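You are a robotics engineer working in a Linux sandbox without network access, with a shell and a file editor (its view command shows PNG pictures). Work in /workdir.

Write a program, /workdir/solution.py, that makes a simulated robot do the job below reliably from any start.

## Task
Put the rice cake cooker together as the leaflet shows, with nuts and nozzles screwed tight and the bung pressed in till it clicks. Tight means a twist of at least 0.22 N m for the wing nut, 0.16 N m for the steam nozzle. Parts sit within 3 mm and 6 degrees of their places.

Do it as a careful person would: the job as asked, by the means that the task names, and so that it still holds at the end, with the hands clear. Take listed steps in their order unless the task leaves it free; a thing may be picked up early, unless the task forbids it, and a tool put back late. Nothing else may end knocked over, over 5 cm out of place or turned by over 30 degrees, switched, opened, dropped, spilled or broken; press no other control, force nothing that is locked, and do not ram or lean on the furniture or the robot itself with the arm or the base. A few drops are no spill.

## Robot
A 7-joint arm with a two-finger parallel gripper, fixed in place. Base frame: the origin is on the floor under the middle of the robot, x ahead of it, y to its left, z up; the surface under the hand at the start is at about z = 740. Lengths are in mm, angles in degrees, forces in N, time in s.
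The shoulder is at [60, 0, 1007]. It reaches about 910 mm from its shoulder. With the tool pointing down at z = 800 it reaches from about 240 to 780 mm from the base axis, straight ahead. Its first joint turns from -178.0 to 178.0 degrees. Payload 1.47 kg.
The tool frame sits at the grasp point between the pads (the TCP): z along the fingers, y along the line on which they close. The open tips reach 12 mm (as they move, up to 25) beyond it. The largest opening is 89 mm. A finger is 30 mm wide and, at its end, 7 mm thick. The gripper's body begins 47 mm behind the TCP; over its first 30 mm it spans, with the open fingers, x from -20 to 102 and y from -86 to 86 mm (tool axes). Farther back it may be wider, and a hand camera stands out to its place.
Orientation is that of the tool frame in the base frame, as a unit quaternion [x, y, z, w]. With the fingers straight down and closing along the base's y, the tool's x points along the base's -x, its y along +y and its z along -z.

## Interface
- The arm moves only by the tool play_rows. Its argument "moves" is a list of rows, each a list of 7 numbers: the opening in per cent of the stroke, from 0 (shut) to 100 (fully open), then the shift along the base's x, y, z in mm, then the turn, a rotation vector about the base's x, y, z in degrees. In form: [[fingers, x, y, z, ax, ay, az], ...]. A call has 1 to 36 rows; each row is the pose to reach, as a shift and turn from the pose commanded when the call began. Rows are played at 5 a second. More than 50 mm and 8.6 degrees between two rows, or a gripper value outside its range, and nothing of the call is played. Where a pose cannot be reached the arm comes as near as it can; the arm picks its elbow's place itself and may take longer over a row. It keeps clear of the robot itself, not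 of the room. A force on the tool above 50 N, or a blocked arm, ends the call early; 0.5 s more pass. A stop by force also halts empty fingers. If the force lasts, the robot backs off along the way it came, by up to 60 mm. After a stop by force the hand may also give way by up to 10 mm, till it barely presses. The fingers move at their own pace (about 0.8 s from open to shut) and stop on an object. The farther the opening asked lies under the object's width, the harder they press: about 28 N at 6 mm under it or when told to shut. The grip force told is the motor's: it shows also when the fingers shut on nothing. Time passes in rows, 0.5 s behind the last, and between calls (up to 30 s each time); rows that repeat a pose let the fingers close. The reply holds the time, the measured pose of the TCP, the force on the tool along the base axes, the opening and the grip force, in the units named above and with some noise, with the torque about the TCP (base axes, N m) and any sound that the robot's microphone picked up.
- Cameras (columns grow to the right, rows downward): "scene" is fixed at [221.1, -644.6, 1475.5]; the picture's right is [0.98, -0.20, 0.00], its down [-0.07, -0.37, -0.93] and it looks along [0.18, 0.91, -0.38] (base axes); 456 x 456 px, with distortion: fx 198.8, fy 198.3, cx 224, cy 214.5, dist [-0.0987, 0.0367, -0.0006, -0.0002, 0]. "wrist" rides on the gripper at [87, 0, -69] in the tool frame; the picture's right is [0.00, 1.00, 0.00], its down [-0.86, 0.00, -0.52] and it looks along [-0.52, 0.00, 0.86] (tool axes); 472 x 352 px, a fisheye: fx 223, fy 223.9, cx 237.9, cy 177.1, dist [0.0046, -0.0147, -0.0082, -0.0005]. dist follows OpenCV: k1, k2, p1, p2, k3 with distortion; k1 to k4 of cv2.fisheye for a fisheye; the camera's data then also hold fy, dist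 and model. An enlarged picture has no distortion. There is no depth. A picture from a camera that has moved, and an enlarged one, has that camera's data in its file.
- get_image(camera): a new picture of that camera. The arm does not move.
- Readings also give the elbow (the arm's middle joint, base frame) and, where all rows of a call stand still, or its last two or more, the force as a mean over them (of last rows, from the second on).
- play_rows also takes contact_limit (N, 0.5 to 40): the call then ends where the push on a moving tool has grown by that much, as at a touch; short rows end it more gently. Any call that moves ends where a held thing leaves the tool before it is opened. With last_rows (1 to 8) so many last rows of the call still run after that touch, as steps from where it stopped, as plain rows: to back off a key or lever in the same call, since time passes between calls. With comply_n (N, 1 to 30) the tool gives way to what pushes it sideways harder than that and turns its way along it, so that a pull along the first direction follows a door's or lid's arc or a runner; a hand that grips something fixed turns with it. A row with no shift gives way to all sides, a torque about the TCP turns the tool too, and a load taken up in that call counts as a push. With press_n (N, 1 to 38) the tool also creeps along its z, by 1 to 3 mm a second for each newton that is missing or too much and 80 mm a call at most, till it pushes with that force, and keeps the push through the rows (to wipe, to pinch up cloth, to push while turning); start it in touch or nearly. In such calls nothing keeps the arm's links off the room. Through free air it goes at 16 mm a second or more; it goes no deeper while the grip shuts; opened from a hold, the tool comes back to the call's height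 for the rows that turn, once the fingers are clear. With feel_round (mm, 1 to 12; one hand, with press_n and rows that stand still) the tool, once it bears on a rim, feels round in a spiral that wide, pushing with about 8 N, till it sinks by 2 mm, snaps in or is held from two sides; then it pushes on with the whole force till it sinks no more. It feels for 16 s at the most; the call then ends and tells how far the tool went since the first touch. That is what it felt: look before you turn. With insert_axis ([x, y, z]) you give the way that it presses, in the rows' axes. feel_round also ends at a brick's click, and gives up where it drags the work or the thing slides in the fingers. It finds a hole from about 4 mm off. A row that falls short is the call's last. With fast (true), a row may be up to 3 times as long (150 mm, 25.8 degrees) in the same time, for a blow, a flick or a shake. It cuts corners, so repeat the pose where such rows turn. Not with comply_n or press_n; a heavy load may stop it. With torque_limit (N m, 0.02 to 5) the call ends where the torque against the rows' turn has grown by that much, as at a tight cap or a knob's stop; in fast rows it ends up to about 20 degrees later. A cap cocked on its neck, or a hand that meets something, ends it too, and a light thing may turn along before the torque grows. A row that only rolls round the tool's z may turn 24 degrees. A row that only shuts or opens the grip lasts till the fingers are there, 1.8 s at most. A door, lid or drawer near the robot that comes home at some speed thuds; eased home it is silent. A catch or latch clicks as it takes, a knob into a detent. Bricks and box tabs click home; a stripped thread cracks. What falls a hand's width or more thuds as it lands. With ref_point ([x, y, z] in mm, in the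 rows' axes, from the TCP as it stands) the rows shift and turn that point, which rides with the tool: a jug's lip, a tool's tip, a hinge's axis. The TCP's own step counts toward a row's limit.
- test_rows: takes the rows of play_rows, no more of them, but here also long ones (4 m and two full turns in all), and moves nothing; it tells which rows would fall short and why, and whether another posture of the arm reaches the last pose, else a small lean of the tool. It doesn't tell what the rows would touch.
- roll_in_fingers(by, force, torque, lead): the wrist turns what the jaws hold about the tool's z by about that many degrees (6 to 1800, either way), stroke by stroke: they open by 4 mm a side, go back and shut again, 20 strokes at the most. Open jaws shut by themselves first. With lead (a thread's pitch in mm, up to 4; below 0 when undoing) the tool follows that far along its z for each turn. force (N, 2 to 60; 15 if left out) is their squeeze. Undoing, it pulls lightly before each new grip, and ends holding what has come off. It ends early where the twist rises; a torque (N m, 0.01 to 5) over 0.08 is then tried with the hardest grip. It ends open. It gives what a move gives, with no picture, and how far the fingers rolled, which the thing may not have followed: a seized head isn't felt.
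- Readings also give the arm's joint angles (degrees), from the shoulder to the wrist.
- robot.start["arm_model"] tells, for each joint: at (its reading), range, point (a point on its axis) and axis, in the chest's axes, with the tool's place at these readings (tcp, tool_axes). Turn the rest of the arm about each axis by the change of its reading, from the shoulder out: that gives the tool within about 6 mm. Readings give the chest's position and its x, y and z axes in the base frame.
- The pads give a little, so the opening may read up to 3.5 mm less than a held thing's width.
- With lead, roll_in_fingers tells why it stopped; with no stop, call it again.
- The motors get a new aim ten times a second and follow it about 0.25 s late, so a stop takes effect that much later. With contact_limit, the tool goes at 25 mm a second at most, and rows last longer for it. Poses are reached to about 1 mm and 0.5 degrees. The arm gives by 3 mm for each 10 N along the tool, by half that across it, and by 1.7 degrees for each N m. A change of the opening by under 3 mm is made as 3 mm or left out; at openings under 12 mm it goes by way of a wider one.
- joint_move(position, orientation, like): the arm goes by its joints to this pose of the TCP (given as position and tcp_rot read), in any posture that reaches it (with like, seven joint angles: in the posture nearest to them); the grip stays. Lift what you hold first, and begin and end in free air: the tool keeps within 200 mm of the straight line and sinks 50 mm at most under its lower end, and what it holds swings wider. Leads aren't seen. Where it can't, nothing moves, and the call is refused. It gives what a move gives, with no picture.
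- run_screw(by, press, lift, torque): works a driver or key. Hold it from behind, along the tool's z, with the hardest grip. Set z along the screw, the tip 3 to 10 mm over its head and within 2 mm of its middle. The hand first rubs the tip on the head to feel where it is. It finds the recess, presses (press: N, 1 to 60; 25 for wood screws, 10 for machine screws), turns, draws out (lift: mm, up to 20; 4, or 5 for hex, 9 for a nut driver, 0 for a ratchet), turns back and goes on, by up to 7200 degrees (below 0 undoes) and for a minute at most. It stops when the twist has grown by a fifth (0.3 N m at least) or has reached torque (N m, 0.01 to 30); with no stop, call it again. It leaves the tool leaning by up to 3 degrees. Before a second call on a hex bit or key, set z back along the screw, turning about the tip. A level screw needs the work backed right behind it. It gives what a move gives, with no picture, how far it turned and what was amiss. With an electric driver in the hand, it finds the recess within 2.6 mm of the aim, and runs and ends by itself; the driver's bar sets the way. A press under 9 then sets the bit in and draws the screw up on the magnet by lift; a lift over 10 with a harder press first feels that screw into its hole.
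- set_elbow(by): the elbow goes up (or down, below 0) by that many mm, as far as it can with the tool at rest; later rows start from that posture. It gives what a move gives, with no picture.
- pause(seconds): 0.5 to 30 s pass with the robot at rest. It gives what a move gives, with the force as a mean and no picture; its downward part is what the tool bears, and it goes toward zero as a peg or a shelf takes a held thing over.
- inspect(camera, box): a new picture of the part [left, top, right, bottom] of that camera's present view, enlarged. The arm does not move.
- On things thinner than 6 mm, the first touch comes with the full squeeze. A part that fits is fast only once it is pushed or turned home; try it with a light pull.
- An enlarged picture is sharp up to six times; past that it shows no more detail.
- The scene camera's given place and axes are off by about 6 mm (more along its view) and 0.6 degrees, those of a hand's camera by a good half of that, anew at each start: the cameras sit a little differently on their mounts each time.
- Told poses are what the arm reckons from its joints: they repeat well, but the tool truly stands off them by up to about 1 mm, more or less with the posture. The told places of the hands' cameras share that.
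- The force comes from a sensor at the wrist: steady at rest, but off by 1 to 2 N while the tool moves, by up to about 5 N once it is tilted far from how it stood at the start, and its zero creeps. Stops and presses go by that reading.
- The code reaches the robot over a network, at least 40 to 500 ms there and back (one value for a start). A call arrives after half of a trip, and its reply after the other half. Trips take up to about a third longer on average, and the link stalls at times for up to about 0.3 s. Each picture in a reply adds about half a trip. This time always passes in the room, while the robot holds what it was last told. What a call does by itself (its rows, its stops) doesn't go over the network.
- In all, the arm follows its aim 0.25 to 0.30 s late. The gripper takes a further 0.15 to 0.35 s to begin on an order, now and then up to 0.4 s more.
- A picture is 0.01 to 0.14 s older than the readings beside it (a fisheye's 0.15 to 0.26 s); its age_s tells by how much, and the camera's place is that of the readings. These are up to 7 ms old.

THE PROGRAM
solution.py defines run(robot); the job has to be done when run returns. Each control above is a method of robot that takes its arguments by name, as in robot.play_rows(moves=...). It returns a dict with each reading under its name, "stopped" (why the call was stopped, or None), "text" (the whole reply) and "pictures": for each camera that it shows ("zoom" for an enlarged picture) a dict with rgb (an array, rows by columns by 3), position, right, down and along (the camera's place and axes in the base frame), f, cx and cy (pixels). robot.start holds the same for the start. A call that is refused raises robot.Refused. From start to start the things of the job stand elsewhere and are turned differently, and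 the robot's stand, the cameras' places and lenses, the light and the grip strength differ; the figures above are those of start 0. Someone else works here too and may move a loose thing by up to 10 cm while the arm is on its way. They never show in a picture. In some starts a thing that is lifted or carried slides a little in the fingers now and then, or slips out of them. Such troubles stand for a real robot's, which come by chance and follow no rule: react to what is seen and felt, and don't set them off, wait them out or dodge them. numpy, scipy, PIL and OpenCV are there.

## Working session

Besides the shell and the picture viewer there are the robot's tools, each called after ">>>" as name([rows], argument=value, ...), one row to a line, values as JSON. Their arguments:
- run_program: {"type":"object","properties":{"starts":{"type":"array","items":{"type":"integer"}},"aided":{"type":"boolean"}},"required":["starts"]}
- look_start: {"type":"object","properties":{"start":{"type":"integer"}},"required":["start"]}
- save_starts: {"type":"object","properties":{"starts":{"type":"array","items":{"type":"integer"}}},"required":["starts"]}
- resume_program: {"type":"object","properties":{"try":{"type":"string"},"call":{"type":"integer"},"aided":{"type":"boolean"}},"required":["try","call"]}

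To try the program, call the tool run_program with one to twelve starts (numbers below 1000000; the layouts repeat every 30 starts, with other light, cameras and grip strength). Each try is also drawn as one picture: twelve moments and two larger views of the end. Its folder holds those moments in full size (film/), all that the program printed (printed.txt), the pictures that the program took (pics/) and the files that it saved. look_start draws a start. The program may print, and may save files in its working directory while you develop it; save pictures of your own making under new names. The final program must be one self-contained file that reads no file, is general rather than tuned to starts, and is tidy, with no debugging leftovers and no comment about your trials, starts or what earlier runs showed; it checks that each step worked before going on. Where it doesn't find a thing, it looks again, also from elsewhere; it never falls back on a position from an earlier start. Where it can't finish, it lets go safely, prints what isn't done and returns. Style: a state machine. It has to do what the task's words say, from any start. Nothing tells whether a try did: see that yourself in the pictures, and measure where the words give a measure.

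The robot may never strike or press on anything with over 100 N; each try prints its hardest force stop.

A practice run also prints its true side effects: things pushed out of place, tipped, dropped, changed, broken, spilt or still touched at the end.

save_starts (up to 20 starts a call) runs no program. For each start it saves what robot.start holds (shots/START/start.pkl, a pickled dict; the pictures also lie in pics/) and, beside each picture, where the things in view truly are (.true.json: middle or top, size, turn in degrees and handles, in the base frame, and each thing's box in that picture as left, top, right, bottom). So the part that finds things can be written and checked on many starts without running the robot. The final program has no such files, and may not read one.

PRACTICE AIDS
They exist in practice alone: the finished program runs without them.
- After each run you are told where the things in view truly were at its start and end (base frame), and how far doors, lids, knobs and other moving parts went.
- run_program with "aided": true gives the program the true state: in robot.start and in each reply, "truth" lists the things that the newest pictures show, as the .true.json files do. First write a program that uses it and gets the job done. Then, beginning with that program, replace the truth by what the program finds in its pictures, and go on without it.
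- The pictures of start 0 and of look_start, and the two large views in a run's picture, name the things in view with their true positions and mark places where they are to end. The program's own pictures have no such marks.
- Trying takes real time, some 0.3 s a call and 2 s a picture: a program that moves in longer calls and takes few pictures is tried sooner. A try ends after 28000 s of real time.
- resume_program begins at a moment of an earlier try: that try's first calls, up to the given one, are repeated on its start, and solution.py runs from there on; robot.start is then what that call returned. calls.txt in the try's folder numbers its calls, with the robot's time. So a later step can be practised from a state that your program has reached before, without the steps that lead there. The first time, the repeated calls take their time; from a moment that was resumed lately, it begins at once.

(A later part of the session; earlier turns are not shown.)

```bash
cd /workdir; ls; wc -l src/*; cat dev/build.sh; cat src/a_geom.py src/b_parts.py
```

```text
__pycache__
data
dev
pics
runs
shots
solution.py
src
start0
tmp
  152 src/a_geom.py
  187 src/b_parts.py
  498 src/c_vision.py
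  115 src/d_arm.py
  379 src/e_plan.py
  499 src/f_job.py
 1830 total
#!/bin/bash
# build.sh final | build.sh 'STOP expr' 'RESUME expr'
cd /workdir
cat src/a_geom.py src/b_parts.py src/c_vision.py src/d_arm.py src/e_plan.py src/f_job.py > solution.py
[ "$1" = final ] && exit
names=$(python3 - <<'P'
import re
s=open('/workdir/src/f_job.py').read().split('# ---- states',1)[1]
print(re.findall(r'    def (\w+)\(self\):',s))
P
)
printf '\nSTATE_NAMES=%s\nSTOP=lambda job,name: %s\nRESUME=%s\n' "$names" "${1:-False}" "${2:-None}" >> solution.py
cat dev/spy.py >> solution.py
[ -n "$3" ] && cat "$3" >> solution.py
python3 -m py_compile solution.py
"""Puts the rice cake cooker together: plate, ring, lid, wing nuts, nozzles, bung, tubes.

Lengths are in mm and angles in degrees. A pose is a 4 x 4 matrix in the base frame.
"""
import functools
import itertools
import operator

import cv2
import numpy as np
from scipy.optimize import least_squares
from scipy.spatial.transform import Rotation

TABLE = 740.0
SHOULDER = np.array([60.0, 0.0, 1007.0])
WIDEST_AZIMUTH = 105  # Farther round, the arm meets the robot's mast.
X, Y, Z = np.eye(3)
first = operator.itemgetter(0)


class Trouble(Exception):
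    """A step did not go as planned."""


# ---------------------------------------------------------------- geometry

def unit(v):
    v = np.asarray(v, float)
    return v / np.linalg.norm(v)


def wrap(angle, period=360):
    return (angle + period / 2) % period - period / 2


def heading(angle):
    return np.array([np.cos(np.radians(angle)), np.sin(np.radians(angle)), 0.0])


def bearing(v):
    return float(np.degrees(np.arctan2(v[1], v[0])))


def polar(azimuth, radius, z):
    """A point given round the shoulder's axis."""
    return heading(azimuth) * radius + [SHOULDER[0], SHOULDER[1], z]


def azimuth_of(point):
    return bearing(point - SHOULDER)


def flat(v):
    return float(np.hypot(v[0], v[1]))


def shift(v):
    pose = np.eye(4)
    pose[:3, 3] = v
    return pose


def turn(axis, angle=1.0):
    """The pose turned by angle times the length of axis."""
    pose = np.eye(4)
    pose[:3, :3] = cv2.Rodrigues(np.radians(angle) * np.asarray(axis, float))[0]
    return pose


def turn_about(point, axis, angle=1.0):
    return shift(point) @ turn(axis, angle) @ shift(-np.asarray(point, float))


def inverse(pose):
    return np.linalg.inv(pose)


def apply(pose, points):
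    return np.asarray(points, float) @ pose[:3, :3].T + pose[:3, 3]


def place_of(pose):
    return pose[:3, 3].copy()


def rotation_between(a, b):
    """The rotation vector, in base axes, that takes pose a to pose b."""
    return Rotation.from_matrix(b[:3, :3] @ a[:3, :3].T).as_rotvec(degrees=True)


def alike(a, b, distance, angle):
    return np.linalg.norm(a[:3, 3] - b[:3, 3]) < distance and np.linalg.norm(rotation_between(a, b)) < angle


def angle_between(u, v):
    return float(np.degrees(np.arccos(np.clip(unit(u) @ unit(v), -1, 1))))


def tool_pose(point, camera_side, lean=0.0, toward=0.0):
    """Fingers down at point, camera on that side, then leant so that the tips point toward a bearing."""
    return shift(point) @ turn(heading(toward - 90), lean) @ turn(Z, camera_side) @ turn(X, 180)


def circle(centre, radius, count):
    angles = np.linspace(0, 2 * np.pi, count, endpoint=False)
    return np.asarray(centre, float) + radius * np.c_[np.cos(angles), np.sin(angles), 0 * angles]


class Kinematics:
    """The arm as seven joint axes, from the model that the robot tells."""

    def __init__(self, start):
        model, chest = start["arm_model"], np.array(start["chest position"], float)
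        self.rest = np.array(model["at"], float)
        self.limits = np.array(model["range"], float) + np.outer([4, 4, 4, 0, 4, 4, 4], [1, -1])
        self.limits[0] = -WIDEST_AZIMUTH - 3, WIDEST_AZIMUTH + 3
        self.points = np.array(model["point"], float) + chest
        self.axes = np.array([unit(axis) for axis in model["axis"]])
        self.tool = shift(np.array(model["tcp"]) + chest)
        self.tool[:3, :3] = Rotation.from_matrix(np.array(model["tool_axes"]).T).as_matrix()

    def forward(self, joints):
        """The tool's pose, and a point and the direction of each joint axis."""
        rotation, offset, points, axes = np.eye(3), np.zeros(3), [], []
        for point, axis, angle in zip(self.points, self.axes, np.radians(joints - self.rest)):
            points.append(rotation @ point + offset)
            axes.append(rotation @ axis)
            rotation = rotation @ cv2.Rodrigues(axis * angle)[0]
            offset = points[-1] - rotation @ point
        pose = shift(offset)
        pose[:3, :3] = rotation
        return pose @ self.tool, np.array(points), np.array(axes)

    def solve(self, goal, seed=None):
        """Joint angles for the goal, with the elbow up and every joint in its range, or None."""
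        if np.linalg.norm(apply(goal, [0, 0, -247]) - SHOULDER) > 730:
            return None
        joints = np.array([azimuth_of(place_of(goal)), 10, 0, 70, 0, 60, 0] if seed is None else seed, float)
        if seed is None:
            joints[6] = rotation_between(self.forward(joints)[0], goal) @ -Z
        for step in range(40):
            pose, points, axes = self.forward(joints)
            error = np.r_[(goal[:3, 3] - pose[:3, 3]) / 300, cv2.Rodrigues(goal[:3, :3] @ pose[:3, :3].T)[0].ravel()]
            swing = -np.radians(joints[2]) * 0.7 * (seed is None and step < 20)
            if np.linalg.norm(error) < 5e-4 and abs(swing) < 0.01:
                return joints if ((joints > self.limits[:, 0]) & (joints < self.limits[:, 1])).all() else None
            jacobian = np.vstack([np.cross(axes, pose[:3, 3] - points).T / 300, axes.T])
            back = jacobian.T @ np.linalg.inv(jacobian @ jacobian.T + 1e-4 * np.eye(6))
            change = back @ error + (np.eye(7) - back @ jacobian)[:, 2] * swing
            joints = joints + np.degrees(change) * min(1, 0.5 / np.abs(change).max())
            joints[[4, 6]] = wrap(joints[[4, 6]])
        return None


# ---------------------------------------------------------------- the parts and the hand

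def turned(*profile, at=(0, 0)):
    """Points of a convex solid of revolution, from (radius, height) pairs."""
    return np.vstack([circle([*at, z], r, 36 if r > 30 else 20) for r, z in profile])


def block(xs, ys, zs, step=1000):
    """Points on the faces of a box."""
    grids = [np.linspace(min(a), max(a), int(np.ceil(np.ptp(a) / step)) + 1) for a in (xs, ys, zs)]
    points = np.stack(np.meshgrid(*grids), -1).reshape(-1, 3)
    return points[((points == points.min(0)) | (points == points.max(0))).any(1)]


def rim(radius, z, at=(0, 0)):
    """A round edge, as rows of a point and a tangent."""
    spokes = circle([0, 0, 0], 1, int(12 + radius))
    return np.c_[spokes * radius + [*at, z], np.cross(Z, spokes)]


def ridge(a, b, count):
    """A straight edge, as rows of a point and a tangent."""
    a, b = np.array(a, float), np.array(b, float)
    return np.c_[a + (np.arange(count)[:, None] + 0.5) / count * (b - a), np.tile(unit(b - a), (count, 1))]


def ears(half_width, reach, z):
    return [edge for s in (-1, 1) for edge in (
        ridge([-half_width + 2, s * reach, z], [half_width - 2, s * reach, z], 6),
        ridge([-half_width, s * 91, z], [-half_width, s * (reach - 2), z], 6),
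        ridge([half_width, s * 91, z], [half_width, s * (reach - 2), z], 6))]


class Kind:
    """A part's shape, in a frame with the origin under its middle and z up.

    solids are convex pieces, rims are sharp edges seen from above, outlined picks the
    solids whose silhouettes count as edges, marks are the round patches (tone, inner radius,
    outer radius, height) that give it away, rests are the ways it can stand or lie (tilt, roll),
    and period is the turn after which it looks the same (0 for a round part).
    """

    def __init__(self, name, marks, solids, rims=(), outlined=slice(None), rests=(), period=0):
        self.name, self.marks, self.solids, self.period = name, marks, solids, period
        self.rims = np.vstack([np.zeros((0, 6)), *rims])
        self.outlined = solids[outlined]
        self.points = np.vstack(solids)
        self.middle = np.array([0, 0, self.points[:, 2].max() / 2])
        self.radius = np.linalg.norm(self.points - self.middle, axis=1).max()
        self.rests = [(0, 0), *rests]

    def resting(self, point, yaw=0.0, tilt=0.0, roll=0.0):
        """Its pose on the table with its middle over point; if it lies, its top points along yaw."""
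        pose = turn(Z, yaw) @ turn(Y, tilt) @ turn(Z, roll) @ shift(-self.middle)
        return shift([point[0], point[1], TABLE - apply(pose, self.points)[:, 2].min()]) @ pose


WING = [(8.3, 3.5), (17, 8), (19.7, 15.7), (17, 22.5), (11.2, 21.3), (7, 11)]
STUDS = [(0, -100), (0, 100)]
SPIGOTS = [(0, 0), (-50, 0), (50, 0)]
FILLER = (-112, 0)

DRUM = Kind(
    "drum", [("grey", 68, 86, 99)],
    [*(turned((3.8, 107), (3.8, 119), at=at) for at in STUDS), turned((72, 0), (72, 96)), turned((86, 96), (86, 100)),
     *(block((-11, 11), (s * 88, s * 110), (94, 98)) for s in (-1, 1)), turned((14, 55), (14, 99), at=FILLER),
     block((-100, -72), (-8, 8), (55, 75)), *(block((72, 120), (0, s * 32), (60, 85)) for s in (-1, 1))],
    [rim(86, 99.3), rim(68, 103), rim(14, 99, FILLER), rim(8.5, 99, FILLER), *ears(11, 110, 98)],
    slice(0, 2), period=360)
PLATE = Kind(
    "splash plate", [("grey", 15, 65, 32)],
    [turned((9.7, 77), (9.7, 92)), turned((2.8, 32), (2.8, 77)), turned((65, 0), (65, 32))],
    [rim(65, 32)], slice(0, 2))
RING = Kind("sealing ring", [("red", 70, 85, 8)], [turned((85, 0), (85, 8))], [rim(84.6, 8), rim(70.8, 8)], slice(0, 0))
LID = Kind(
    "lid", [("grey", 0, 86, 4)],
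    [*(turned((11, 12), (11, 22.7), at=at) for at in SPIGOTS), *(turned((5.7, 23), (5.7, 30), at=at) for at in SPIGOTS),
     turned((86, 0), (86, 3)), turned((70, 3), (50, 8), (20, 11)),
     *(block((-13, 13), (s * 86, s * 112), (0, 3)) for s in (-1, 1))],
    [rim(86, 3), *ears(13, 112, 3), *(rim(4.4, 3, at) for at in STUDS), *(rim(2.5, 30, at) for at in SPIGOTS)],
    slice(0, 3), period=180)
NUT = Kind(
    "wing nut", [("grey", 0, 15, 10)],
    [turned((8.5, 0), (8.5, 11)), *(np.array([(x, s * r, z) for r, z in WING for x in (-2.2, 2.2)]) for s in (-1, 1))],
    [rim(8.5, 11), rim(4.9, 11)], rests=[(90, 0), (90, 20), (90, -20), (118.7, 0)], period=180)
NOZZLE = Kind(
    "steam nozzle", [("brass", 0, 13, 12)],
    [turned((13, 0), (13, 13.5)), turned((9.5, 13.5), (9.5, 30), (5.7, 40))], rests=[(101.5, 0)])
BUNG = Kind(
    "bung", [("tan", 0, 12, 24)],
    [turned((8.5, 0), (8.5, 12)), turned((13, 12), (13, 27), (10, 30))], rests=[(90, 0), (180, 0)])
TUBE = Kind(
    "bamboo tube", [("purple", 0, 16, 55), ("tan", 8, 16, 110)],
    [turned((15, 0), (15.8, 12), (16.1, 55), (15.8, 98), (15, 110))], [rim(15, 110), rim(10.15, 110)], rests=[(90, 0)])
SEARCH_ORDER = (RING, PLATE, LID, TUBE, NOZZLE, BUNG, NUT)


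class Thing:
    """A part where it is believed to be."""

    def __init__(self, kind, pose):
        self.kind, self.pose = kind, pose

    @property
    def middle(self):
        return apply(self.pose, self.kind.middle)

    @property
    def tilt(self):
        return angle_between(self.pose[:3, 2], Z)

    @property
    def yaw(self):
        return bearing(self.pose[:3, 1]) - 90

    @property
    def rolled(self):
        """Whether it lies with one wing down."""
        return self.kind is NUT and abs(self.pose[2, 1]) > 0.15

    def solids(self):
        return [apply(self.pose, solid) for solid in self.kind.solids]

    def posts(self):
        """Upright cylinders round its solids, as rows of x, y, radius, bottom, top."""
        rows = []
        for points in self.solids():
            low, high = points.min(0), points.max(0)
            centre = (low + high)[:2] / 2
            rows.append([*centre, np.linalg.norm(points[:, :2] - centre, axis=1).max(), low[2], high[2]])
        return np.array(rows)


class Backdrop:
    """Something that is not bare table in a picture, and that hides no part."""

    def posts(self):
        return np.zeros((0, 5))


class Leaflet(Backdrop):
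    """The card that leans back on the table; its frame has x along the foot and y toward the back."""
    HALF_WIDTH, HEIGHT, LEAN_BACK, DEPTH = 210, 266, 134, 193

    def __init__(self, pose):
        self.pose = pose

    def solids(self):
        side = [(0, 0), (self.LEAN_BACK, self.HEIGHT), (self.DEPTH, 0)]
        return [apply(self.pose, [(s * self.HALF_WIDTH, y, z) for y, z in side for s in (-1, 1)])]

    def distances(self, points):
        x, y, z = apply(inverse(self.pose), points).T
        face = (z * self.LEAN_BACK - y * self.HEIGHT) / np.hypot(self.LEAN_BACK, self.HEIGHT)
        return np.max([np.abs(x) - self.HALF_WIDTH, face, z - self.HEIGHT], axis=0)


CAMERA_PLACE = np.array([87.0, 0.0, -69.0])
CAMERA_AXIS = unit([-0.5174, 0.0, 0.8558])
STROKE = 88.8


def finger_reach(opening):
    """How far the tips stand beyond the TCP."""
    return float(np.interp(opening, [0, 20, 40, 60, 75, STROKE], [24.3, 25, 24, 21, 17, 12]))


def finger_solids(opening):
    tip, inner = finger_reach(opening), opening / 2
    elbow = [np.interp(opening, [0, 24, 40, 60, STROKE], values) for values in ([54, 64, 71, 78, 87], [-36, -40, -45, -51, -65])]
    linkage = [(inner, tip - 38), (inner + 18, tip - 38), (inner + 39, tip - 58), elbow, (52, elbow[1] - 30)]
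    linkage = np.array([(x, *point) for a, b in zip(linkage, linkage[1:]) for point in np.linspace(a, b, 4) for x in (-15, 0, 15)])
    return [solid * (1, s, 1) for s in (-1, 1) for solid in (
        block((-15, 15), (inner, inner + 7), (tip - 11, tip), 7.5),
        block((-15, 15), (inner, inner + 14), (tip - 38, tip - 11), 8), linkage)]


BODY_SOLIDS = [block((-25, 25), (-52, 52), (-75, -45), 13), block((-38, 38), (-52, 52), (-150, -75), 15),
               block((-57, -33), (-18, 18), (-118, -78), 12)]
CAMERA_SOLIDS = [block((76, 110), (-15, 15), (-98, -62), 12), block((38, 96), (-12, 12), (-150, -98), 13)]


@functools.lru_cache
def hand_points(opening):
    return np.vstack(finger_solids(opening) + BODY_SOLIDS + CAMERA_SOLIDS)
```

```bash
cd /workdir; cat src/c_vision.py
```

```text
# ---------------------------------------------------------------- pictures

def ramp(values, low, high):
    return np.clip((values - low) / (high - low), 0, 1)


def log_tones(rgb):
    """Per pixel: warmth (red against green), yellowness and brightness, all as logarithms."""
    red, green, blue = cv2.split(np.log(cv2.GaussianBlur(rgb.astype(np.float32), (0, 0), 0.8) + 6))
    return np.dstack([red - green + 0.35 * (blue - green), green - blue, green])


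def white_point(rgb):
    """The warmth and yellowness that this camera gives to grey things."""
    tones = log_tones(rgb)
    tones, white = tones[tones[..., 2] > 4.2][:, :2], np.array([0.01, 0.07])
    for width in (0.13, 0.07, 0.07):
        white = np.median(tones[(np.abs(tones - white) < (width, 0.22)).all(axis=1)], axis=0)
    return white


class Lens:
    """What is learnt about the wrist camera: how it sits on its mount, and its colour cast."""

    def __init__(self, start):
        shot = start["pictures"]["wrist"]
        self.focus, self.centre = shot["f"], np.array([shot["cx"], shot["cy"]])
        self.size = np.array(shot["rgb"].shape[1::-1])
        self.white = white_point(shot["rgb"])
        self.mount = np.zeros(6)
        tool = shift(start["position"])
        tool[:3, :3] = Rotation.from_quat(start["tcp_rot"]).as_matrix()
        self.on_tool = inverse(tool) @ camera_pose(shot)

    def box(self, tool, points):
        """The square of the fisheye's view that takes in these points, as far as it can."""
        low, high = np.zeros(2), self.size * (1, 0.9)
        if points is not None:
            x, y, z = apply(inverse(tool @ self.on_tool), points).T
            spread = np.hypot(x, y) + 1e-9
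            pixels = self.centre + np.c_[x, y] * (self.focus * np.arctan2(spread, z) / spread)[:, None]
            low, high = np.maximum(pixels.min(0), 0), np.minimum(pixels.max(0), self.size)
        half = np.clip((high - low).max() / 2, 40, 150)
        centre = np.clip((low + high) / 2, half, self.size - half)
        return [int(v) for v in (*(centre - half), *(centre + half))]


def camera_pose(shot):
    pose = shift(shot["position"])
    pose[:3, :3] = Rotation.from_matrix(np.array([shot["right"], shot["down"], shot["along"]]).T).as_matrix()
    return pose


def nudge(values):
    """A small change of pose: three shifts, then a rotation vector."""
    return shift(values[:3]) @ turn(values[3:])


class Picture:
    """An enlarged wrist picture, split into the tones of the parts."""

    def __init__(self, shot, lens, opening):
        self.lens, self.told = lens, camera_pose(shot)
        self.tool = self.told @ inverse(lens.on_tool)
        self.matrix = np.array([[shot["f"], 0, shot["cx"]], [0, shot["f"], shot["cy"]], [0, 0, 1]])
        self.rgb = shot["rgb"]
        self.smooth = cv2.GaussianBlur(np.sqrt(self.rgb.astype(np.float32) * 255), (0, 0), 0.8)
        warm, yellow, light = cv2.split(log_tones(self.rgb))
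        warm, yellow = warm - lens.white[0], yellow - lens.white[1]
        wood = ramp(warm, 0.06, 0.13) * ramp(-warm, -0.44, -0.36) * ramp(yellow, -0.06, 0.02) * ramp(-yellow, -1.05, -0.85)
        light -= np.median(light[wood > 0.9]) if wood.mean() > 0.05 else 4.4
        wood *= ramp(light, -1.2, -0.8)
        self.tones = {
            "wood": wood,
            "other": 1 - wood,
            "grey": ramp(-warm, -0.12, -0.06) * ramp(-yellow, -0.24, -0.14) * ramp(light, -0.9, -0.4),
            "red": ramp(warm, 0.38, 0.5) * ramp(yellow, -0.1, 0),
            "brass": np.maximum(ramp(-warm, -0.17, -0.1) * ramp(yellow, 0.3, 0.45), ramp(yellow, 0.85, 1.05)),
            "tan": ramp(-warm, -0.14, -0.08) * ramp(yellow, 0.12, 0.2) * ramp(-yellow, -0.6, -0.45) * ramp(light, 0, 0.3),
            "purple": ramp(warm, 0.08, 0.16) * ramp(-yellow, 0.05, 0.2) * ramp(light, -1.7, -1.3)}
        self.tones = {name: layer.astype(np.float32) for name, layer in self.tones.items()}
        self.fingers = self.cover([apply(self.tool, solid) for solid in finger_solids(opening) + BODY_SOLIDS], 3)

    @property
    def camera(self):
        return self.told @ nudge(self.lens.mount)

    def project(self, points, camera=None):
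        seen = apply(inverse(self.camera if camera is None else camera), points)
        return (seen / np.maximum(seen[:, 2:], 5) @ self.matrix.T)[:, :2]

    def cover(self, solids, margin):
        """1 where the solids, grown by margin mm, are seen."""
        mask = np.zeros(self.rgb.shape[:2], np.uint8)
        for points in solids:
            depths = apply(inverse(self.camera), points)[:, 2]
            if (depths > 10).sum() > 2:
                hull = cv2.convexHull(np.round(self.project(points[depths > 10])).astype(np.int32))
                cv2.fillConvexPoly(mask, hull, 1)
                cv2.polylines(mask, [hull], True, 1, 1 + int(2 * margin * self.matrix[0, 0] / max(depths.mean(), 80)))
        return mask

    def open_view(self, others, margin=3):
        """1 where neither the hand nor those things are in the picture."""
        solids = [solid for thing in others for solid in thing.solids()]
        return 1 - (self.fingers | self.cover(solids, margin)).astype(np.float32)

    def from_above(self, layer, grid, height):
        """The layer laid onto a level grid at that height, and 0 off the picture."""
        plane = np.array([[grid.cell, 0, grid.corner[0]], [0, grid.cell, grid.corner[1]], [0, 0, height], [0, 0, 1]])
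        seen = inverse(self.camera)[:3] @ plane
        columns, rows = grid.size
        ahead = seen[2, 0] * np.arange(columns) + seen[2, 1] * np.arange(rows)[:, None] + seen[2, 2] > 0
        flags = cv2.INTER_LINEAR | cv2.WARP_INVERSE_MAP
        return cv2.warpPerspective(layer, self.matrix @ seen, grid.size, flags=flags) * ahead

    def find_edges(self, points, tangents, reach):
        """The nearest strong edge across each point, within reach pixels: places, normals, strengths."""
        pixels = self.project(points)
        along = self.project(points + 0.1 * tangents) - pixels
        along /= np.linalg.norm(along, axis=1, keepdims=True) + 1e-12
        normals = np.c_[along[:, 1], -along[:, 0]]
        offsets = np.arange(-reach - 1, reach + 1.01, 0.5)
        line = pixels[:, None] + offsets[:, None] * normals[:, None]
        profile = sum(cv2.remap(self.smooth, (line + k * along[:, None]).astype(np.float32), None, cv2.INTER_LINEAR,
                                borderMode=cv2.BORDER_REPLICATE) for k in (-1.5, 0, 1.5)) / 3
        slope = np.linalg.norm(profile[:, 2:] - profile[:, :-2], axis=2)
        before, middle, after, offsets = slope[:, :-2], slope[:, 1:-1], slope[:, 2:], offsets[2:-2]
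        peaks = middle * (middle >= after) * (middle > before)
        best = np.arange(len(points)), np.argmax(peaks * np.exp(-(offsets / reach) ** 2), axis=1)
        curve = np.minimum(before[best] - 2 * middle[best] + after[best], -1e-6)
        found = offsets[best[1]] + np.clip(0.25 * (before[best] - after[best]) / curve, -0.5, 0.5)
        return pixels + found[:, None] * normals, normals, peaks[best]


class Grid:
    """Square cells on a level plane."""

    def __init__(self, centre, half_sizes, cell):
        counts = np.ceil(np.broadcast_to(half_sizes, 2) / cell).astype(int)
        self.cell, self.size = cell, tuple(int(n) for n in 2 * counts + 1)
        self.corner = np.asarray(centre[:2], float) - counts * cell

    def cells(self, points):
        return (np.asarray(points)[..., :2] - self.corner) / self.cell

    def peak(self, scores):
        _, score, _, cell = cv2.minMaxLoc(scores)
        return score, np.array([*(self.corner + np.array(cell) * self.cell), TABLE])

    def annulus(self, inner, outer):
        steps = np.arange(-int(outer / self.cell), int(outer / self.cell) + 1) * self.cell
        radii = np.hypot(steps, steps[:, None])
        kernel = ((radii >= inner) & (radii <= outer)).astype(np.float32)
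        return kernel / kernel.sum()


def correlate(layer, kernel):
    return cv2.filter2D(layer, -1, kernel, borderType=cv2.BORDER_CONSTANT)


# ---------------------------------------------------------------- fitting shapes to pictures

def in_sight(points, eye, posts):
    """Whether the line from each point to the eye passes all the posts."""
    if not len(posts):
        return np.ones(len(points), bool)
    way = eye - points
    centre = posts[:, :2] - points[:, None, :2]
    enter = np.maximum((posts[:, 3] + 0.3 - points[:, 2:]) / way[:, 2:], 0)
    leave = np.minimum((posts[:, 4] - 1.2 - points[:, 2:]) / way[:, 2:], 1)
    nearest = np.einsum("pqk,pk->pq", centre, way[:, :2]) / (way[:, :2] ** 2).sum(1, keepdims=True).clip(1e-6)
    gaps = np.linalg.norm(np.clip(nearest, enter, leave)[..., None] * way[:, None, :2] - centre, axis=2)
    return ~((enter < leave) & (gaps < posts[:, 2] - 0.5)).any(1)


def outline(picture, solids):
    """The solids' joint silhouette, as rows of a point and a tangent."""
    corners = [picture.project(points).astype(np.float32) for points in solids]
    orders = [cv2.convexHull(pixels, returnPoints=False).ravel() for pixels in corners]
    hulls = [pixels[order] for pixels, order in zip(corners, orders)]
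    rows = [np.zeros((0, 6))]
    for points, order, own in zip(solids, orders, hulls):
        for a, b in zip(points[order], np.roll(points[order], -1, axis=0)):
            edge = ridge(a, b, max(1, int(np.linalg.norm(b - a) / 2)))
            rows.append(edge[[all(hull is own or cv2.pointPolygonTest(hull, tuple(pixel), True) < -1.5 for hull in hulls)
                              for pixel in picture.project(edge[:, :3])]])
    return np.vstack(rows)


def visible_edges(picture, things, others):
    """The things' edges that the picture should show, and their share of all edges."""
    eye, shown, total = place_of(picture.camera), [], 0
    for thing in things:
        rims = thing.kind.rims if thing.tilt < 45 else thing.kind.rims[:0]
        rims = np.c_[apply(thing.pose, rims[:, :3]), rims[:, 3:] @ thing.pose[:3, :3].T]
        edges = np.vstack([rims, outline(picture, [apply(thing.pose, solid) for solid in thing.kind.outlined])])
        posts = [other.posts() for other in [*things, *others] if other is not thing]
        shown.append(edges[in_sight(edges[:, :3], eye, np.vstack([np.zeros((0, 5)), *posts]))])
        total += len(edges)
    edges = np.vstack(shown)
    columns, rows = np.round(picture.project(edges[:, :3])).astype(int).T
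    height, width = picture.fingers.shape
    inside = (columns > 3) & (columns < width - 4) & (rows > 3) & (rows < height - 4)
    edges = edges[inside][picture.fingers[rows[inside], columns[inside]] == 0]
    return edges, len(edges) / total


def fit_edges(pictures, things, others, spreads, reaches=(4, 2.5, 1.5, 1), frame=None, calibrate=False):
    """Moves the things, as one body, onto their edges in the pictures.

    spreads says how far they may move along and round each axis of frame; reaches are the
    search widths in mm. With calibrate the camera's mount is fitted too. Returns the share
    of the visible edge points that found an edge, and how many these were.
    """
    lens = pictures[0].lens
    frame = shift(things[0].middle) if frame is None else frame
    spreads = np.r_[spreads, np.array([4, 4, 8, 0.5, 0.5, 0.5]) * calibrate]
    free, values = spreads > 0, np.zeros(12)
    poses, mount = [thing.pose for thing in things], lens.mount

    def motion(values):
        return frame @ nudge(values[:6]) @ inverse(frame)

    def misses(chosen):
        trial = values.copy()
        trial[free] = chosen
        move = motion(trial) @ inverse(motion(values))
        return np.concatenate([0.3 * chosen / spreads[free]] + [
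            ((picture.project(apply(move, points), picture.told @ nudge(mount + trial[6:])) - found) * normals).sum(1) / scale
            for picture, points, found, normals, scale in matches])

    for reach in reaches:
        matches, expected = [], 0
        for picture in pictures:
            edges, _ = visible_edges(picture, things, others)
            if len(edges):
                scale = picture.matrix[0, 0] / np.linalg.norm(edges[:, :3].mean(0) - place_of(picture.camera))
                found, normals, strengths = picture.find_edges(edges[:, :3], edges[:, 3:], max(2.0, reach * scale))
                strong = strengths > 4
                matches.append((picture, edges[strong, :3], found[strong], normals[strong], scale))
                expected += len(edges)
        if sum(len(match[1]) for match in matches) < 12:
            return 0.0, 0
        result = least_squares(misses, values[free], loss="cauchy", f_scale=reach / 4, max_nfev=12)
        values[free] = result.x
        lens.mount = mount + values[6:]
        for thing, pose in zip(things, poses):
            thing.pose = motion(values) @ pose
    hits = int((np.abs(result.fun[free.sum():]) < 0.6 * reaches[-1]).sum())
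    return hits / expected, hits


ON_TABLE = (10, 10, 0, 0, 0, 15)


def fit_held(picture, thing):
    """The held thing, fitted anew from several ways that it may have slid in the fingers, and its share of edges."""
    kind, grip = thing.kind, picture.tool @ shift(Z * 18)
    spreads = (4, 0.3, 4, 3 if kind is RING else 0.3, 6, 8 if kind in (LID, RING) else 0)
    slides = [(0, 0, 0, 0, 0, 0), (0, 0, 4, 0, 0, 0), (0, 0, 2, 0, 6, 0), (0, 0, 2, 0, -6, 0)]
    slides += [(0, 0, 0, 0, 0, yaw) for yaw in (-10, -5, 5, 10) if kind is LID]
    fits = []
    for slide in slides:
        seen = Thing(kind, grip @ nudge(slide) @ inverse(grip) @ thing.pose)
        share, _ = fit_edges([picture], [seen], [], spreads, (4, 2.5, 1.5, 1) if kind.radius > 60 else (2.5, 1.5, 1), grip)
        fits.append((share + 0.05 * (not fits), seen))
    return max(fits, key=first)


def fit_seated(pictures, thing, others):
    """A part on the cooker, fitted anew from several ways that it may have stuck, and its share of edges."""
    starts, fits = [shift(Z * height) for height in (0, 4, 8, 14)], []
    if thing.kind is TUBE:
        starts += [shift(Z * 8) @ turn_about(apply(thing.pose, Z * 8), axis, 10) for axis in circle(0 * Z, 1, 10)]
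    for start in starts:
        seen = Thing(thing.kind, start @ thing.pose)
        share, _ = fit_edges(pictures, [seen], others, (3, 3, 3, 4, 4, 10 * bool(thing.kind.period)), (3, 2, 1.2, 1))
        fits.append((share + 0.05 * (not fits), seen))
    return max(fits, key=first)


def evidence(picture, kind):
    """How much each pixel looks like a small part of that kind."""
    if kind is TUBE:
        return picture.tones["other"] * (1 - picture.tones["grey"])
    return np.maximum(picture.tones[kind.marks[0][0]], 0.5 * picture.tones["other"])


def match_silhouettes(pictures, kind, point, reach, others):
    """For each way of resting, the pose within reach of point whose silhouette suits the pictures best, and its score."""
    grid, stencil = Grid(point, reach + 1.6 * kind.radius + 8, 1.0), Grid(point, 1.6 * kind.radius + 6, 1.0)
    within = grid.cells(point)
    near = np.hypot(np.arange(grid.size[0]) - within[0], np.arange(grid.size[1])[:, None] - within[1]) <= reach
    views = [(picture, evidence(picture, kind) - 0.4, picture.open_view(others)) for picture in pictures]
    for tilt, roll in kind.rests:
        height, best = apply(kind.resting(point, 0, tilt), kind.middle)[2], (-1.0, None)
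        layers = [(place_of(picture.camera), picture.from_above(layer * seen, grid, height),
                   picture.from_above(seen, grid, height)) for picture, layer, seen in views]
        period = kind.period if tilt % 180 == 0 else 360
        for yaw in np.arange(0, max(period, 1), 10):
            solids = Thing(kind, kind.resting(point, yaw, tilt, roll)).solids()
            total, weight = 0, 0
            for eye, layer, seen in layers:
                mask = np.zeros(stencil.size[::-1], np.uint8)
                for points in solids:
                    shadow = eye + (points - eye) * (eye[2] - height) / (eye[2] - points[:, 2:])
                    cv2.fillConvexPoly(mask, cv2.convexHull(np.round(16 * stencil.cells(shadow) - 0.5).astype(np.int32)), 1, shift=4)
                inside = mask.astype(np.float32)
                band = cv2.dilate(inside, cv2.getStructuringElement(cv2.MORPH_ELLIPSE, (11, 11))) - inside
                total = total + correlate(layer, inside / inside.sum() - band / band.sum())
                weight = weight + correlate(seen, (inside / inside.sum() + band / band.sum()) / 2)
            score, found = grid.peak(total / np.maximum(weight, 0.8) * near)
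            if score > best[0]:
                best = score, Thing(kind, kind.resting(found, yaw, tilt, roll))
        yield best


def fit_resting(pictures, thing, others):
    """Fits a part that rests on the table to its edges, and returns their share."""
    kind, lying = thing.kind, 45 < thing.tilt < 135
    spreads = (10, 10, 0, 8 * (kind is NUT and abs(thing.tilt - 90) < 5), 0, 15 * bool(kind.period or lying))
    reaches = (3, 2, 1.2, 1) if kind.radius < 60 else (9, 6, 4, 2.5, 1.5, 1)
    return fit_edges(pictures, [thing], others, spreads, reaches, shift(thing.middle) @ turn(Z, thing.yaw))[0]


def recognise(pictures, guess, reach, others):
    """The part within reach of the guess, however it rests, and its share of edges."""
    kind, same = guess.kind, Thing(guess.kind, guess.pose)
    fits = [(fit_resting(pictures, same, others), same)]
    if kind.radius < 60 and fits[0][0] < 0.85:
        for offset in circle(0 * Z, 5, 4):
            thing = Thing(kind, shift(offset) @ guess.pose)
            fits.append((fit_resting(pictures, thing, others) - 0.03, thing))
        matches = list(match_silhouettes(pictures, kind, guess.middle, reach, others))
        enough = max(0.3, max(score for score, _ in matches) - 0.2)
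        fits += [(fit_resting(pictures, thing, others) - 0.03, thing) for score, thing in matches if score > enough]
    share, seen = max(fits, key=first)
    if seen.tilt < 45 and guess.tilt < 45:
        seen.pose = seen.pose @ turn(Z, guess.yaw - seen.yaw + (wrap(seen.yaw - guess.yaw, kind.period) if kind.period else 0))
    return share, seen


def match_yaw(pictures, things):
    """Turns the things round the first one's axis until its ears, filler and handle show."""
    base = things[0]
    ends = [(0, s * y, 3 if base.kind is LID else 98) for s in (-1, 1) for y in (94, 98, 102, 106)]
    spots = np.array([(x + dx, y, z) for x, y, z in ends for dx in (-8, 0, 8)], float)
    if base.kind is DRUM:
        spots = np.vstack([spots, circle([*FILLER, 99], 11, 20)])
    views = [(picture, picture.tones["grey"] - picture.tones["wood"], picture.open_view([])) for picture in pictures]

    def score(yaw):
        total = 0
        for picture, layer, seen in views:
            for side, weight in ((0, 1), (-14, -0.5), (14, -0.5)):
                pixels = picture.project(apply(base.pose @ turn(Z, yaw + side), spots)).astype(np.float32)[None]
                total += weight * cv2.remap(layer * seen, pixels, None, cv2.INTER_LINEAR).sum()
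        return total

    move = turn_about(place_of(base.pose), Z, max(np.arange(0, base.kind.period, 2), key=score))
    for thing in things:
        thing.pose = move @ thing.pose


# ---------------------------------------------------------------- the table as a whole

TABLE_GRID = Grid((350, 0), (750, 1100), 3.0)


def mosaic(pictures, tone, height, others=()):
    """The tone on a level plane, averaged over the pictures, and how well each cell was seen."""
    total = weight = 0
    for picture in pictures:
        rows, columns = np.indices(picture.fingers.shape)
        rays = np.dstack([columns, rows, np.ones_like(rows)]) @ (picture.camera[:3, :3] @ inverse(picture.matrix)).T
        steep = (np.clip(-rays[..., 2] / np.linalg.norm(rays, axis=2), 0, 1) ** 4).astype(np.float32)
        seen = picture.open_view(others, 6) * steep
        total = total + picture.from_above(picture.tones[tone] * seen, TABLE_GRID, height)
        weight = weight + picture.from_above(seen, TABLE_GRID, height)
    return total / np.maximum(weight, 0.1), weight


def table_top(pictures):
    """The cells of the table, whatever stands on it."""
    wood = (mosaic(pictures, "wood", TABLE)[0] > 0.6).astype(np.uint8)
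    wood = cv2.morphologyEx(wood, cv2.MORPH_OPEN, np.ones((3, 3), np.uint8))
    broad = cv2.morphologyEx(wood, cv2.MORPH_OPEN, np.ones((9, 9), np.uint8))
    count, labels, stats, _ = cv2.connectedComponentsWithStats(cv2.dilate(broad, np.ones((41, 41), np.uint8)))
    if count < 2:
        raise Trouble("the table is not in view")
    cells = cv2.findNonZero(broad * (labels == 1 + np.argmax(stats[1:, cv2.CC_STAT_AREA])))
    top = np.zeros_like(wood)
    cv2.fillConvexPoly(top, cv2.convexHull(cells), 1)
    return top


class Floor(Backdrop):
    """All that lies beyond the table's edges, as strips level with the table."""

    def __init__(self, top):
        cells = cv2.approxPolyDP(cv2.convexHull(cv2.findNonZero(top)), 1, True)[:, 0]
        corners = np.c_[cells * TABLE_GRID.cell + TABLE_GRID.corner, np.full(len(cells), TABLE)]
        self.strips = []
        for a, b in zip(corners, np.roll(corners, -1, axis=0)):
            out = np.cross(unit(b - a), Z)
            out *= np.sign(out @ (a - corners.mean(0)))
            self.strips.append(np.array([p + out * d for p in np.linspace(a, b, 25) for d in (2, 60, 120)]))

    def solids(self):
        return self.strips


def find_leaflet(pictures):
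    """The leaflet, by its foot: a straight pale edge with wood before it and at both ends."""
    coarse = [cv2.resize(mosaic(pictures, tone, TABLE)[0], None, fx=0.5, fy=0.5, interpolation=cv2.INTER_AREA)
              for tone in ("grey", "wood")]
    cell, half = 2 * TABLE_GRID.cell, Leaflet.HALF_WIDTH
    steps = np.arange(-46, 47) * cell
    rows, columns = np.indices(coarse[0].shape)
    places = np.dstack([columns, rows]) * cell + TABLE_GRID.corner + cell / 4
    best = 0.0, None
    for yaw in np.arange(-180, 180, 3):
        along, back = heading(yaw)[:2], heading(yaw + 90)[:2]
        x, y = (steps * way[0] + steps[:, None] * way[1] for way in (along, back))
        patches = ((np.abs(x) < half) & (y > 0) & (y < 36), (np.abs(x) < half) & (y < 0) & (y > -36),
                   (np.abs(np.abs(x) - half - 30) < 25) & (np.abs(y) < 15))
        card, before, ends = (patch.astype(np.float32) / patch.sum() for patch in patches)
        scores = (correlate(coarse[0], card) + correlate(coarse[1], before + ends)) / 3
        _, score, _, (column, row) = cv2.minMaxLoc(scores * ((places - SHOULDER[:2]) @ back > 400))
        if score > best[0]:
            best = score, Leaflet(shift([*places[row, column], TABLE]) @ turn(Z, yaw))
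    return best[1] if best[0] > 0.78 else None


def find_disc(pictures, kind, foot, others, top):
    """The best place for a big round part with its foot at that height, and its score."""
    tone, inner, outer, height = kind.marks[0]
    scores = correlate(mosaic(pictures, tone, foot + height, others)[0], TABLE_GRID.annulus(inner + 2, outer - 2))
    scores -= correlate(mosaic(pictures, tone, foot + height)[0], TABLE_GRID.annulus(outer + 4, outer + 16))
    return TABLE_GRID.peak(scores * top)


def best_views(pictures, point, others, count=2):
    """The pictures that show the point most nearly from above."""
    def merit(picture):
        pixels = picture.project(circle(point, 25, 12)).astype(np.float32)[None]
        share = cv2.remap(picture.open_view(others), pixels, None, cv2.INTER_NEAREST).mean()
        return share * unit(place_of(picture.camera) - point)[2] ** 3

    merits = [merit(picture) for picture in pictures]
    return [pictures[k] for k in np.argsort(merits)[::-1][:count] if merits[k] >= 0.5 * max(merits)]


def find_small(pictures, kind, count, others, top):
    """Candidates for small parts of a kind: blobs of its tone, with the scores of their silhouettes."""
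    scores, found = 0, []
    for tone, inner, outer, height in kind.marks:
        layer = mosaic(pictures, tone, TABLE + height, others)[0]
        blob = correlate(layer, TABLE_GRID.annulus(inner, outer)) - correlate(layer, TABLE_GRID.annulus(outer + 12, outer + 24))
        scores = scores + blob.clip(0) * top
    for _ in range(count + 3):
        score, point = TABLE_GRID.peak(scores)
        if score < 0.05:
            break
        cv2.circle(scores, tuple(int(c) for c in np.round(TABLE_GRID.cells(point))), int(30 / TABLE_GRID.cell), 0, -1)
        views = best_views(pictures, point + kind.middle, others)
        found.append(max(match_silhouettes(views, kind, point, 30 if kind is TUBE else 12, others), key=first))
    return sorted(found, key=first, reverse=True)


def find_loose(pictures, counts, others, top):
    """The loose parts on the table, each masking the search for the next, and the doubtful candidates."""
    found, doubtful = [], []
    for kind, count in counts.items():
        if kind is NOZZLE:
            others = [*others, Floor(top)]
        if not count:
            continue
        if kind.radius > 60:
            score, point = find_disc(pictures, kind, TABLE, others + found, top)
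            candidates = [(score, Thing(kind, kind.resting(point)))]
            if kind.period:
                match_yaw(best_views(pictures, point, [], 3), [candidates[0][1]])
        else:
            candidates = find_small(pictures, kind, count, others + found, top)
        for score, thing in candidates:
            if score > 0.2 and is_new(thing, found, count):
                (found if score > (0.5 if kind is TUBE else 0.6) else doubtful).append(thing)
    return found, doubtful


def is_new(thing, known, count):
    """Whether the thing can be one more of count such parts."""
    like = [other for other in known if other.kind is thing.kind]
    return len(like) < count and all(flat(thing.middle - other.middle) > 0.8 * max(other.kind.radius, 28) for other in like)
```

```bash
cd /workdir; cat src/d_arm.py
```

```text
# ---------------------------------------------------------------- the arm

class Arm:
    """The robot's controls in terms of poses. It raises Trouble when a move is stopped or a held part is lost.

    pose is the measured pose of the tool, aim the commanded one, from which the rows count.
    """

    def __init__(self, robot):
        self.robot, self.kinematics, self.lens = robot, Kinematics(robot.start), Lens(robot.start)
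        self.asked, self.held_width, self.aim = STROKE, None, np.eye(4)
        self.read(robot.start)

    def read(self, reply):
        self.reply, self.opening, self.joints = reply, reply["gripper_width"], np.array(reply["joint angles"], float)
        self.pose = shift(reply["position"])
        self.pose[:3, :3] = Rotation.from_quat(reply["tcp_rot"]).as_matrix()
        self.force = np.array(reply.get("mean force") or reply["contact_force"], float)
        self.twist = reply["moment"][2]
        stopped = reply.get("stopped")
        if stopped or not alike(self.pose, self.aim, 2.5 + max(0, np.linalg.norm(self.force) - 3), 1.5):
            self.aim = self.pose
        if self.held_width and (self.opening < min(self.held_width / 2, 10) or "left the tool" in str(stopped)):
            self.held_width = None
            raise Trouble("the part slipped out of the fingers")
        return stopped

    def row(self, offset=(0, 0, 0), rotation=(0, 0, 0), opening=None):
        opening = self.asked if opening is None else opening
        return [float(value) for value in (min(100, 100 * opening / STROKE), *offset, *rotation)]

    def play(self, rows, **options):
        """Plays the rows and returns why they were stopped, if they were."""
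        reply = self.robot.play_rows(moves=rows, **options)
        self.aim = shift(rows[-1][1:4]) @ turn_about(place_of(self.aim), rows[-1][4:]) @ self.aim
        return self.read(reply)

    def row_at(self, pose):
        return self.row(place_of(pose) - place_of(self.aim), rotation_between(self.aim, pose))

    def rows_to(self, goal, pace):
        offset, rotation = place_of(goal) - place_of(self.aim), rotation_between(self.aim, goal)
        count = min(36, int(max(np.linalg.norm(offset) / pace, np.linalg.norm(rotation) / 7.5)) + 1)
        return [self.row(offset * share, rotation * share) for share in np.arange(1, count + 1) / count]

    def move(self, goal, pace=25):
        """Goes through free air in a straight line."""
        stopped = self.play(self.rows_to(goal, pace))
        if not stopped and not alike(self.pose, goal, 2.5, 1.5):
            stopped = self.play(self.rows_to(goal, pace))
        if stopped or not alike(self.pose, goal, 8, 4):
            raise Trouble(f"the arm was stopped: {stopped or 'it fell short'}")

    def feel(self, goal, force=4, pace=3):
        """Shifts slowly toward the goal and returns whether something was touched on the way."""
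        start, way = self.aim, unit(place_of(goal) - place_of(self.aim))
        touched = bool(self.play(self.rows_to(goal, pace), contact_limit=force))
        if touched:
            self.aim = shift(way * (way @ (place_of(self.pose) - place_of(start)))) @ start
        return touched

    def swing(self, joints):
        """Goes to these joint angles, by rows along the same way if the robot will not do it by itself."""
        goal = self.kinematics.forward(joints)[0]
        try:
            reply = self.robot.joint_move(position=place_of(goal).tolist(), like=joints.tolist(),
                                          orientation=Rotation.from_matrix(goal[:3, :3]).as_quat().tolist())
        except self.robot.Refused:
            for step in joint_steps(self.joints, joints, 15)[1:]:
                self.move(self.kinematics.forward(step)[0])
            return
        self.aim = goal
        stopped = self.read(reply)
        if stopped:
            raise Trouble(f"the arm was stopped: {stopped}")

    def open(self, opening):
        self.asked, self.held_width = min(opening, STROKE), None
        self.play([self.row()])

    def shut(self, least, most):
        """Grips, and raises Trouble unless the fingers stopped between these widths."""
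        self.asked = 0
        self.play([self.row()] * 2)
        if not least < self.opening < most:
            raise Trouble(f"the fingers closed to {self.opening:.0f} mm")
        self.held_width = self.opening

    def screw(self, centre, angle, pitch, **options):
        """Turns clockwise round the upright line through centre, and sinks with the thread."""
        angles = np.linspace(0, angle, int(np.ceil(abs(angle) / 20)) + 1)[1:]
        point = place_of(self.aim)
        return self.play([self.row(apply(turn_about(centre, Z, -step), point) - point - Z * pitch * step / 360, -Z * step)
                          for step in angles], **options)

    def wind_back(self):
        """Lets go of the wings, turns back by half a turn and grips again."""
        width, self.held_width = self.held_width, None
        back = [self.row(rotation=Z * angle, opening=46) for angle in (*np.linspace(0, 180, 9), 180)]
        self.play(back + [self.row(rotation=Z * 180)])
        if not width / 2 < self.opening < width + 2.5:
            raise Trouble("the fingers missed the wings")
        self.held_width = width

    def picture(self, points=None):
        """An enlarged picture of these points, or of the whole view, taken at rest."""
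        self.read(self.robot.pause(seconds=0.5))
        box = self.lens.box(self.pose, points)
        return Picture(self.robot.inspect(camera="wrist", box=box)["pictures"]["zoom"], self.lens, self.opening)


def joint_steps(start, end, step=6):
    return np.linspace(start, end, int(np.abs(end - start).max() / step) + 2)
```

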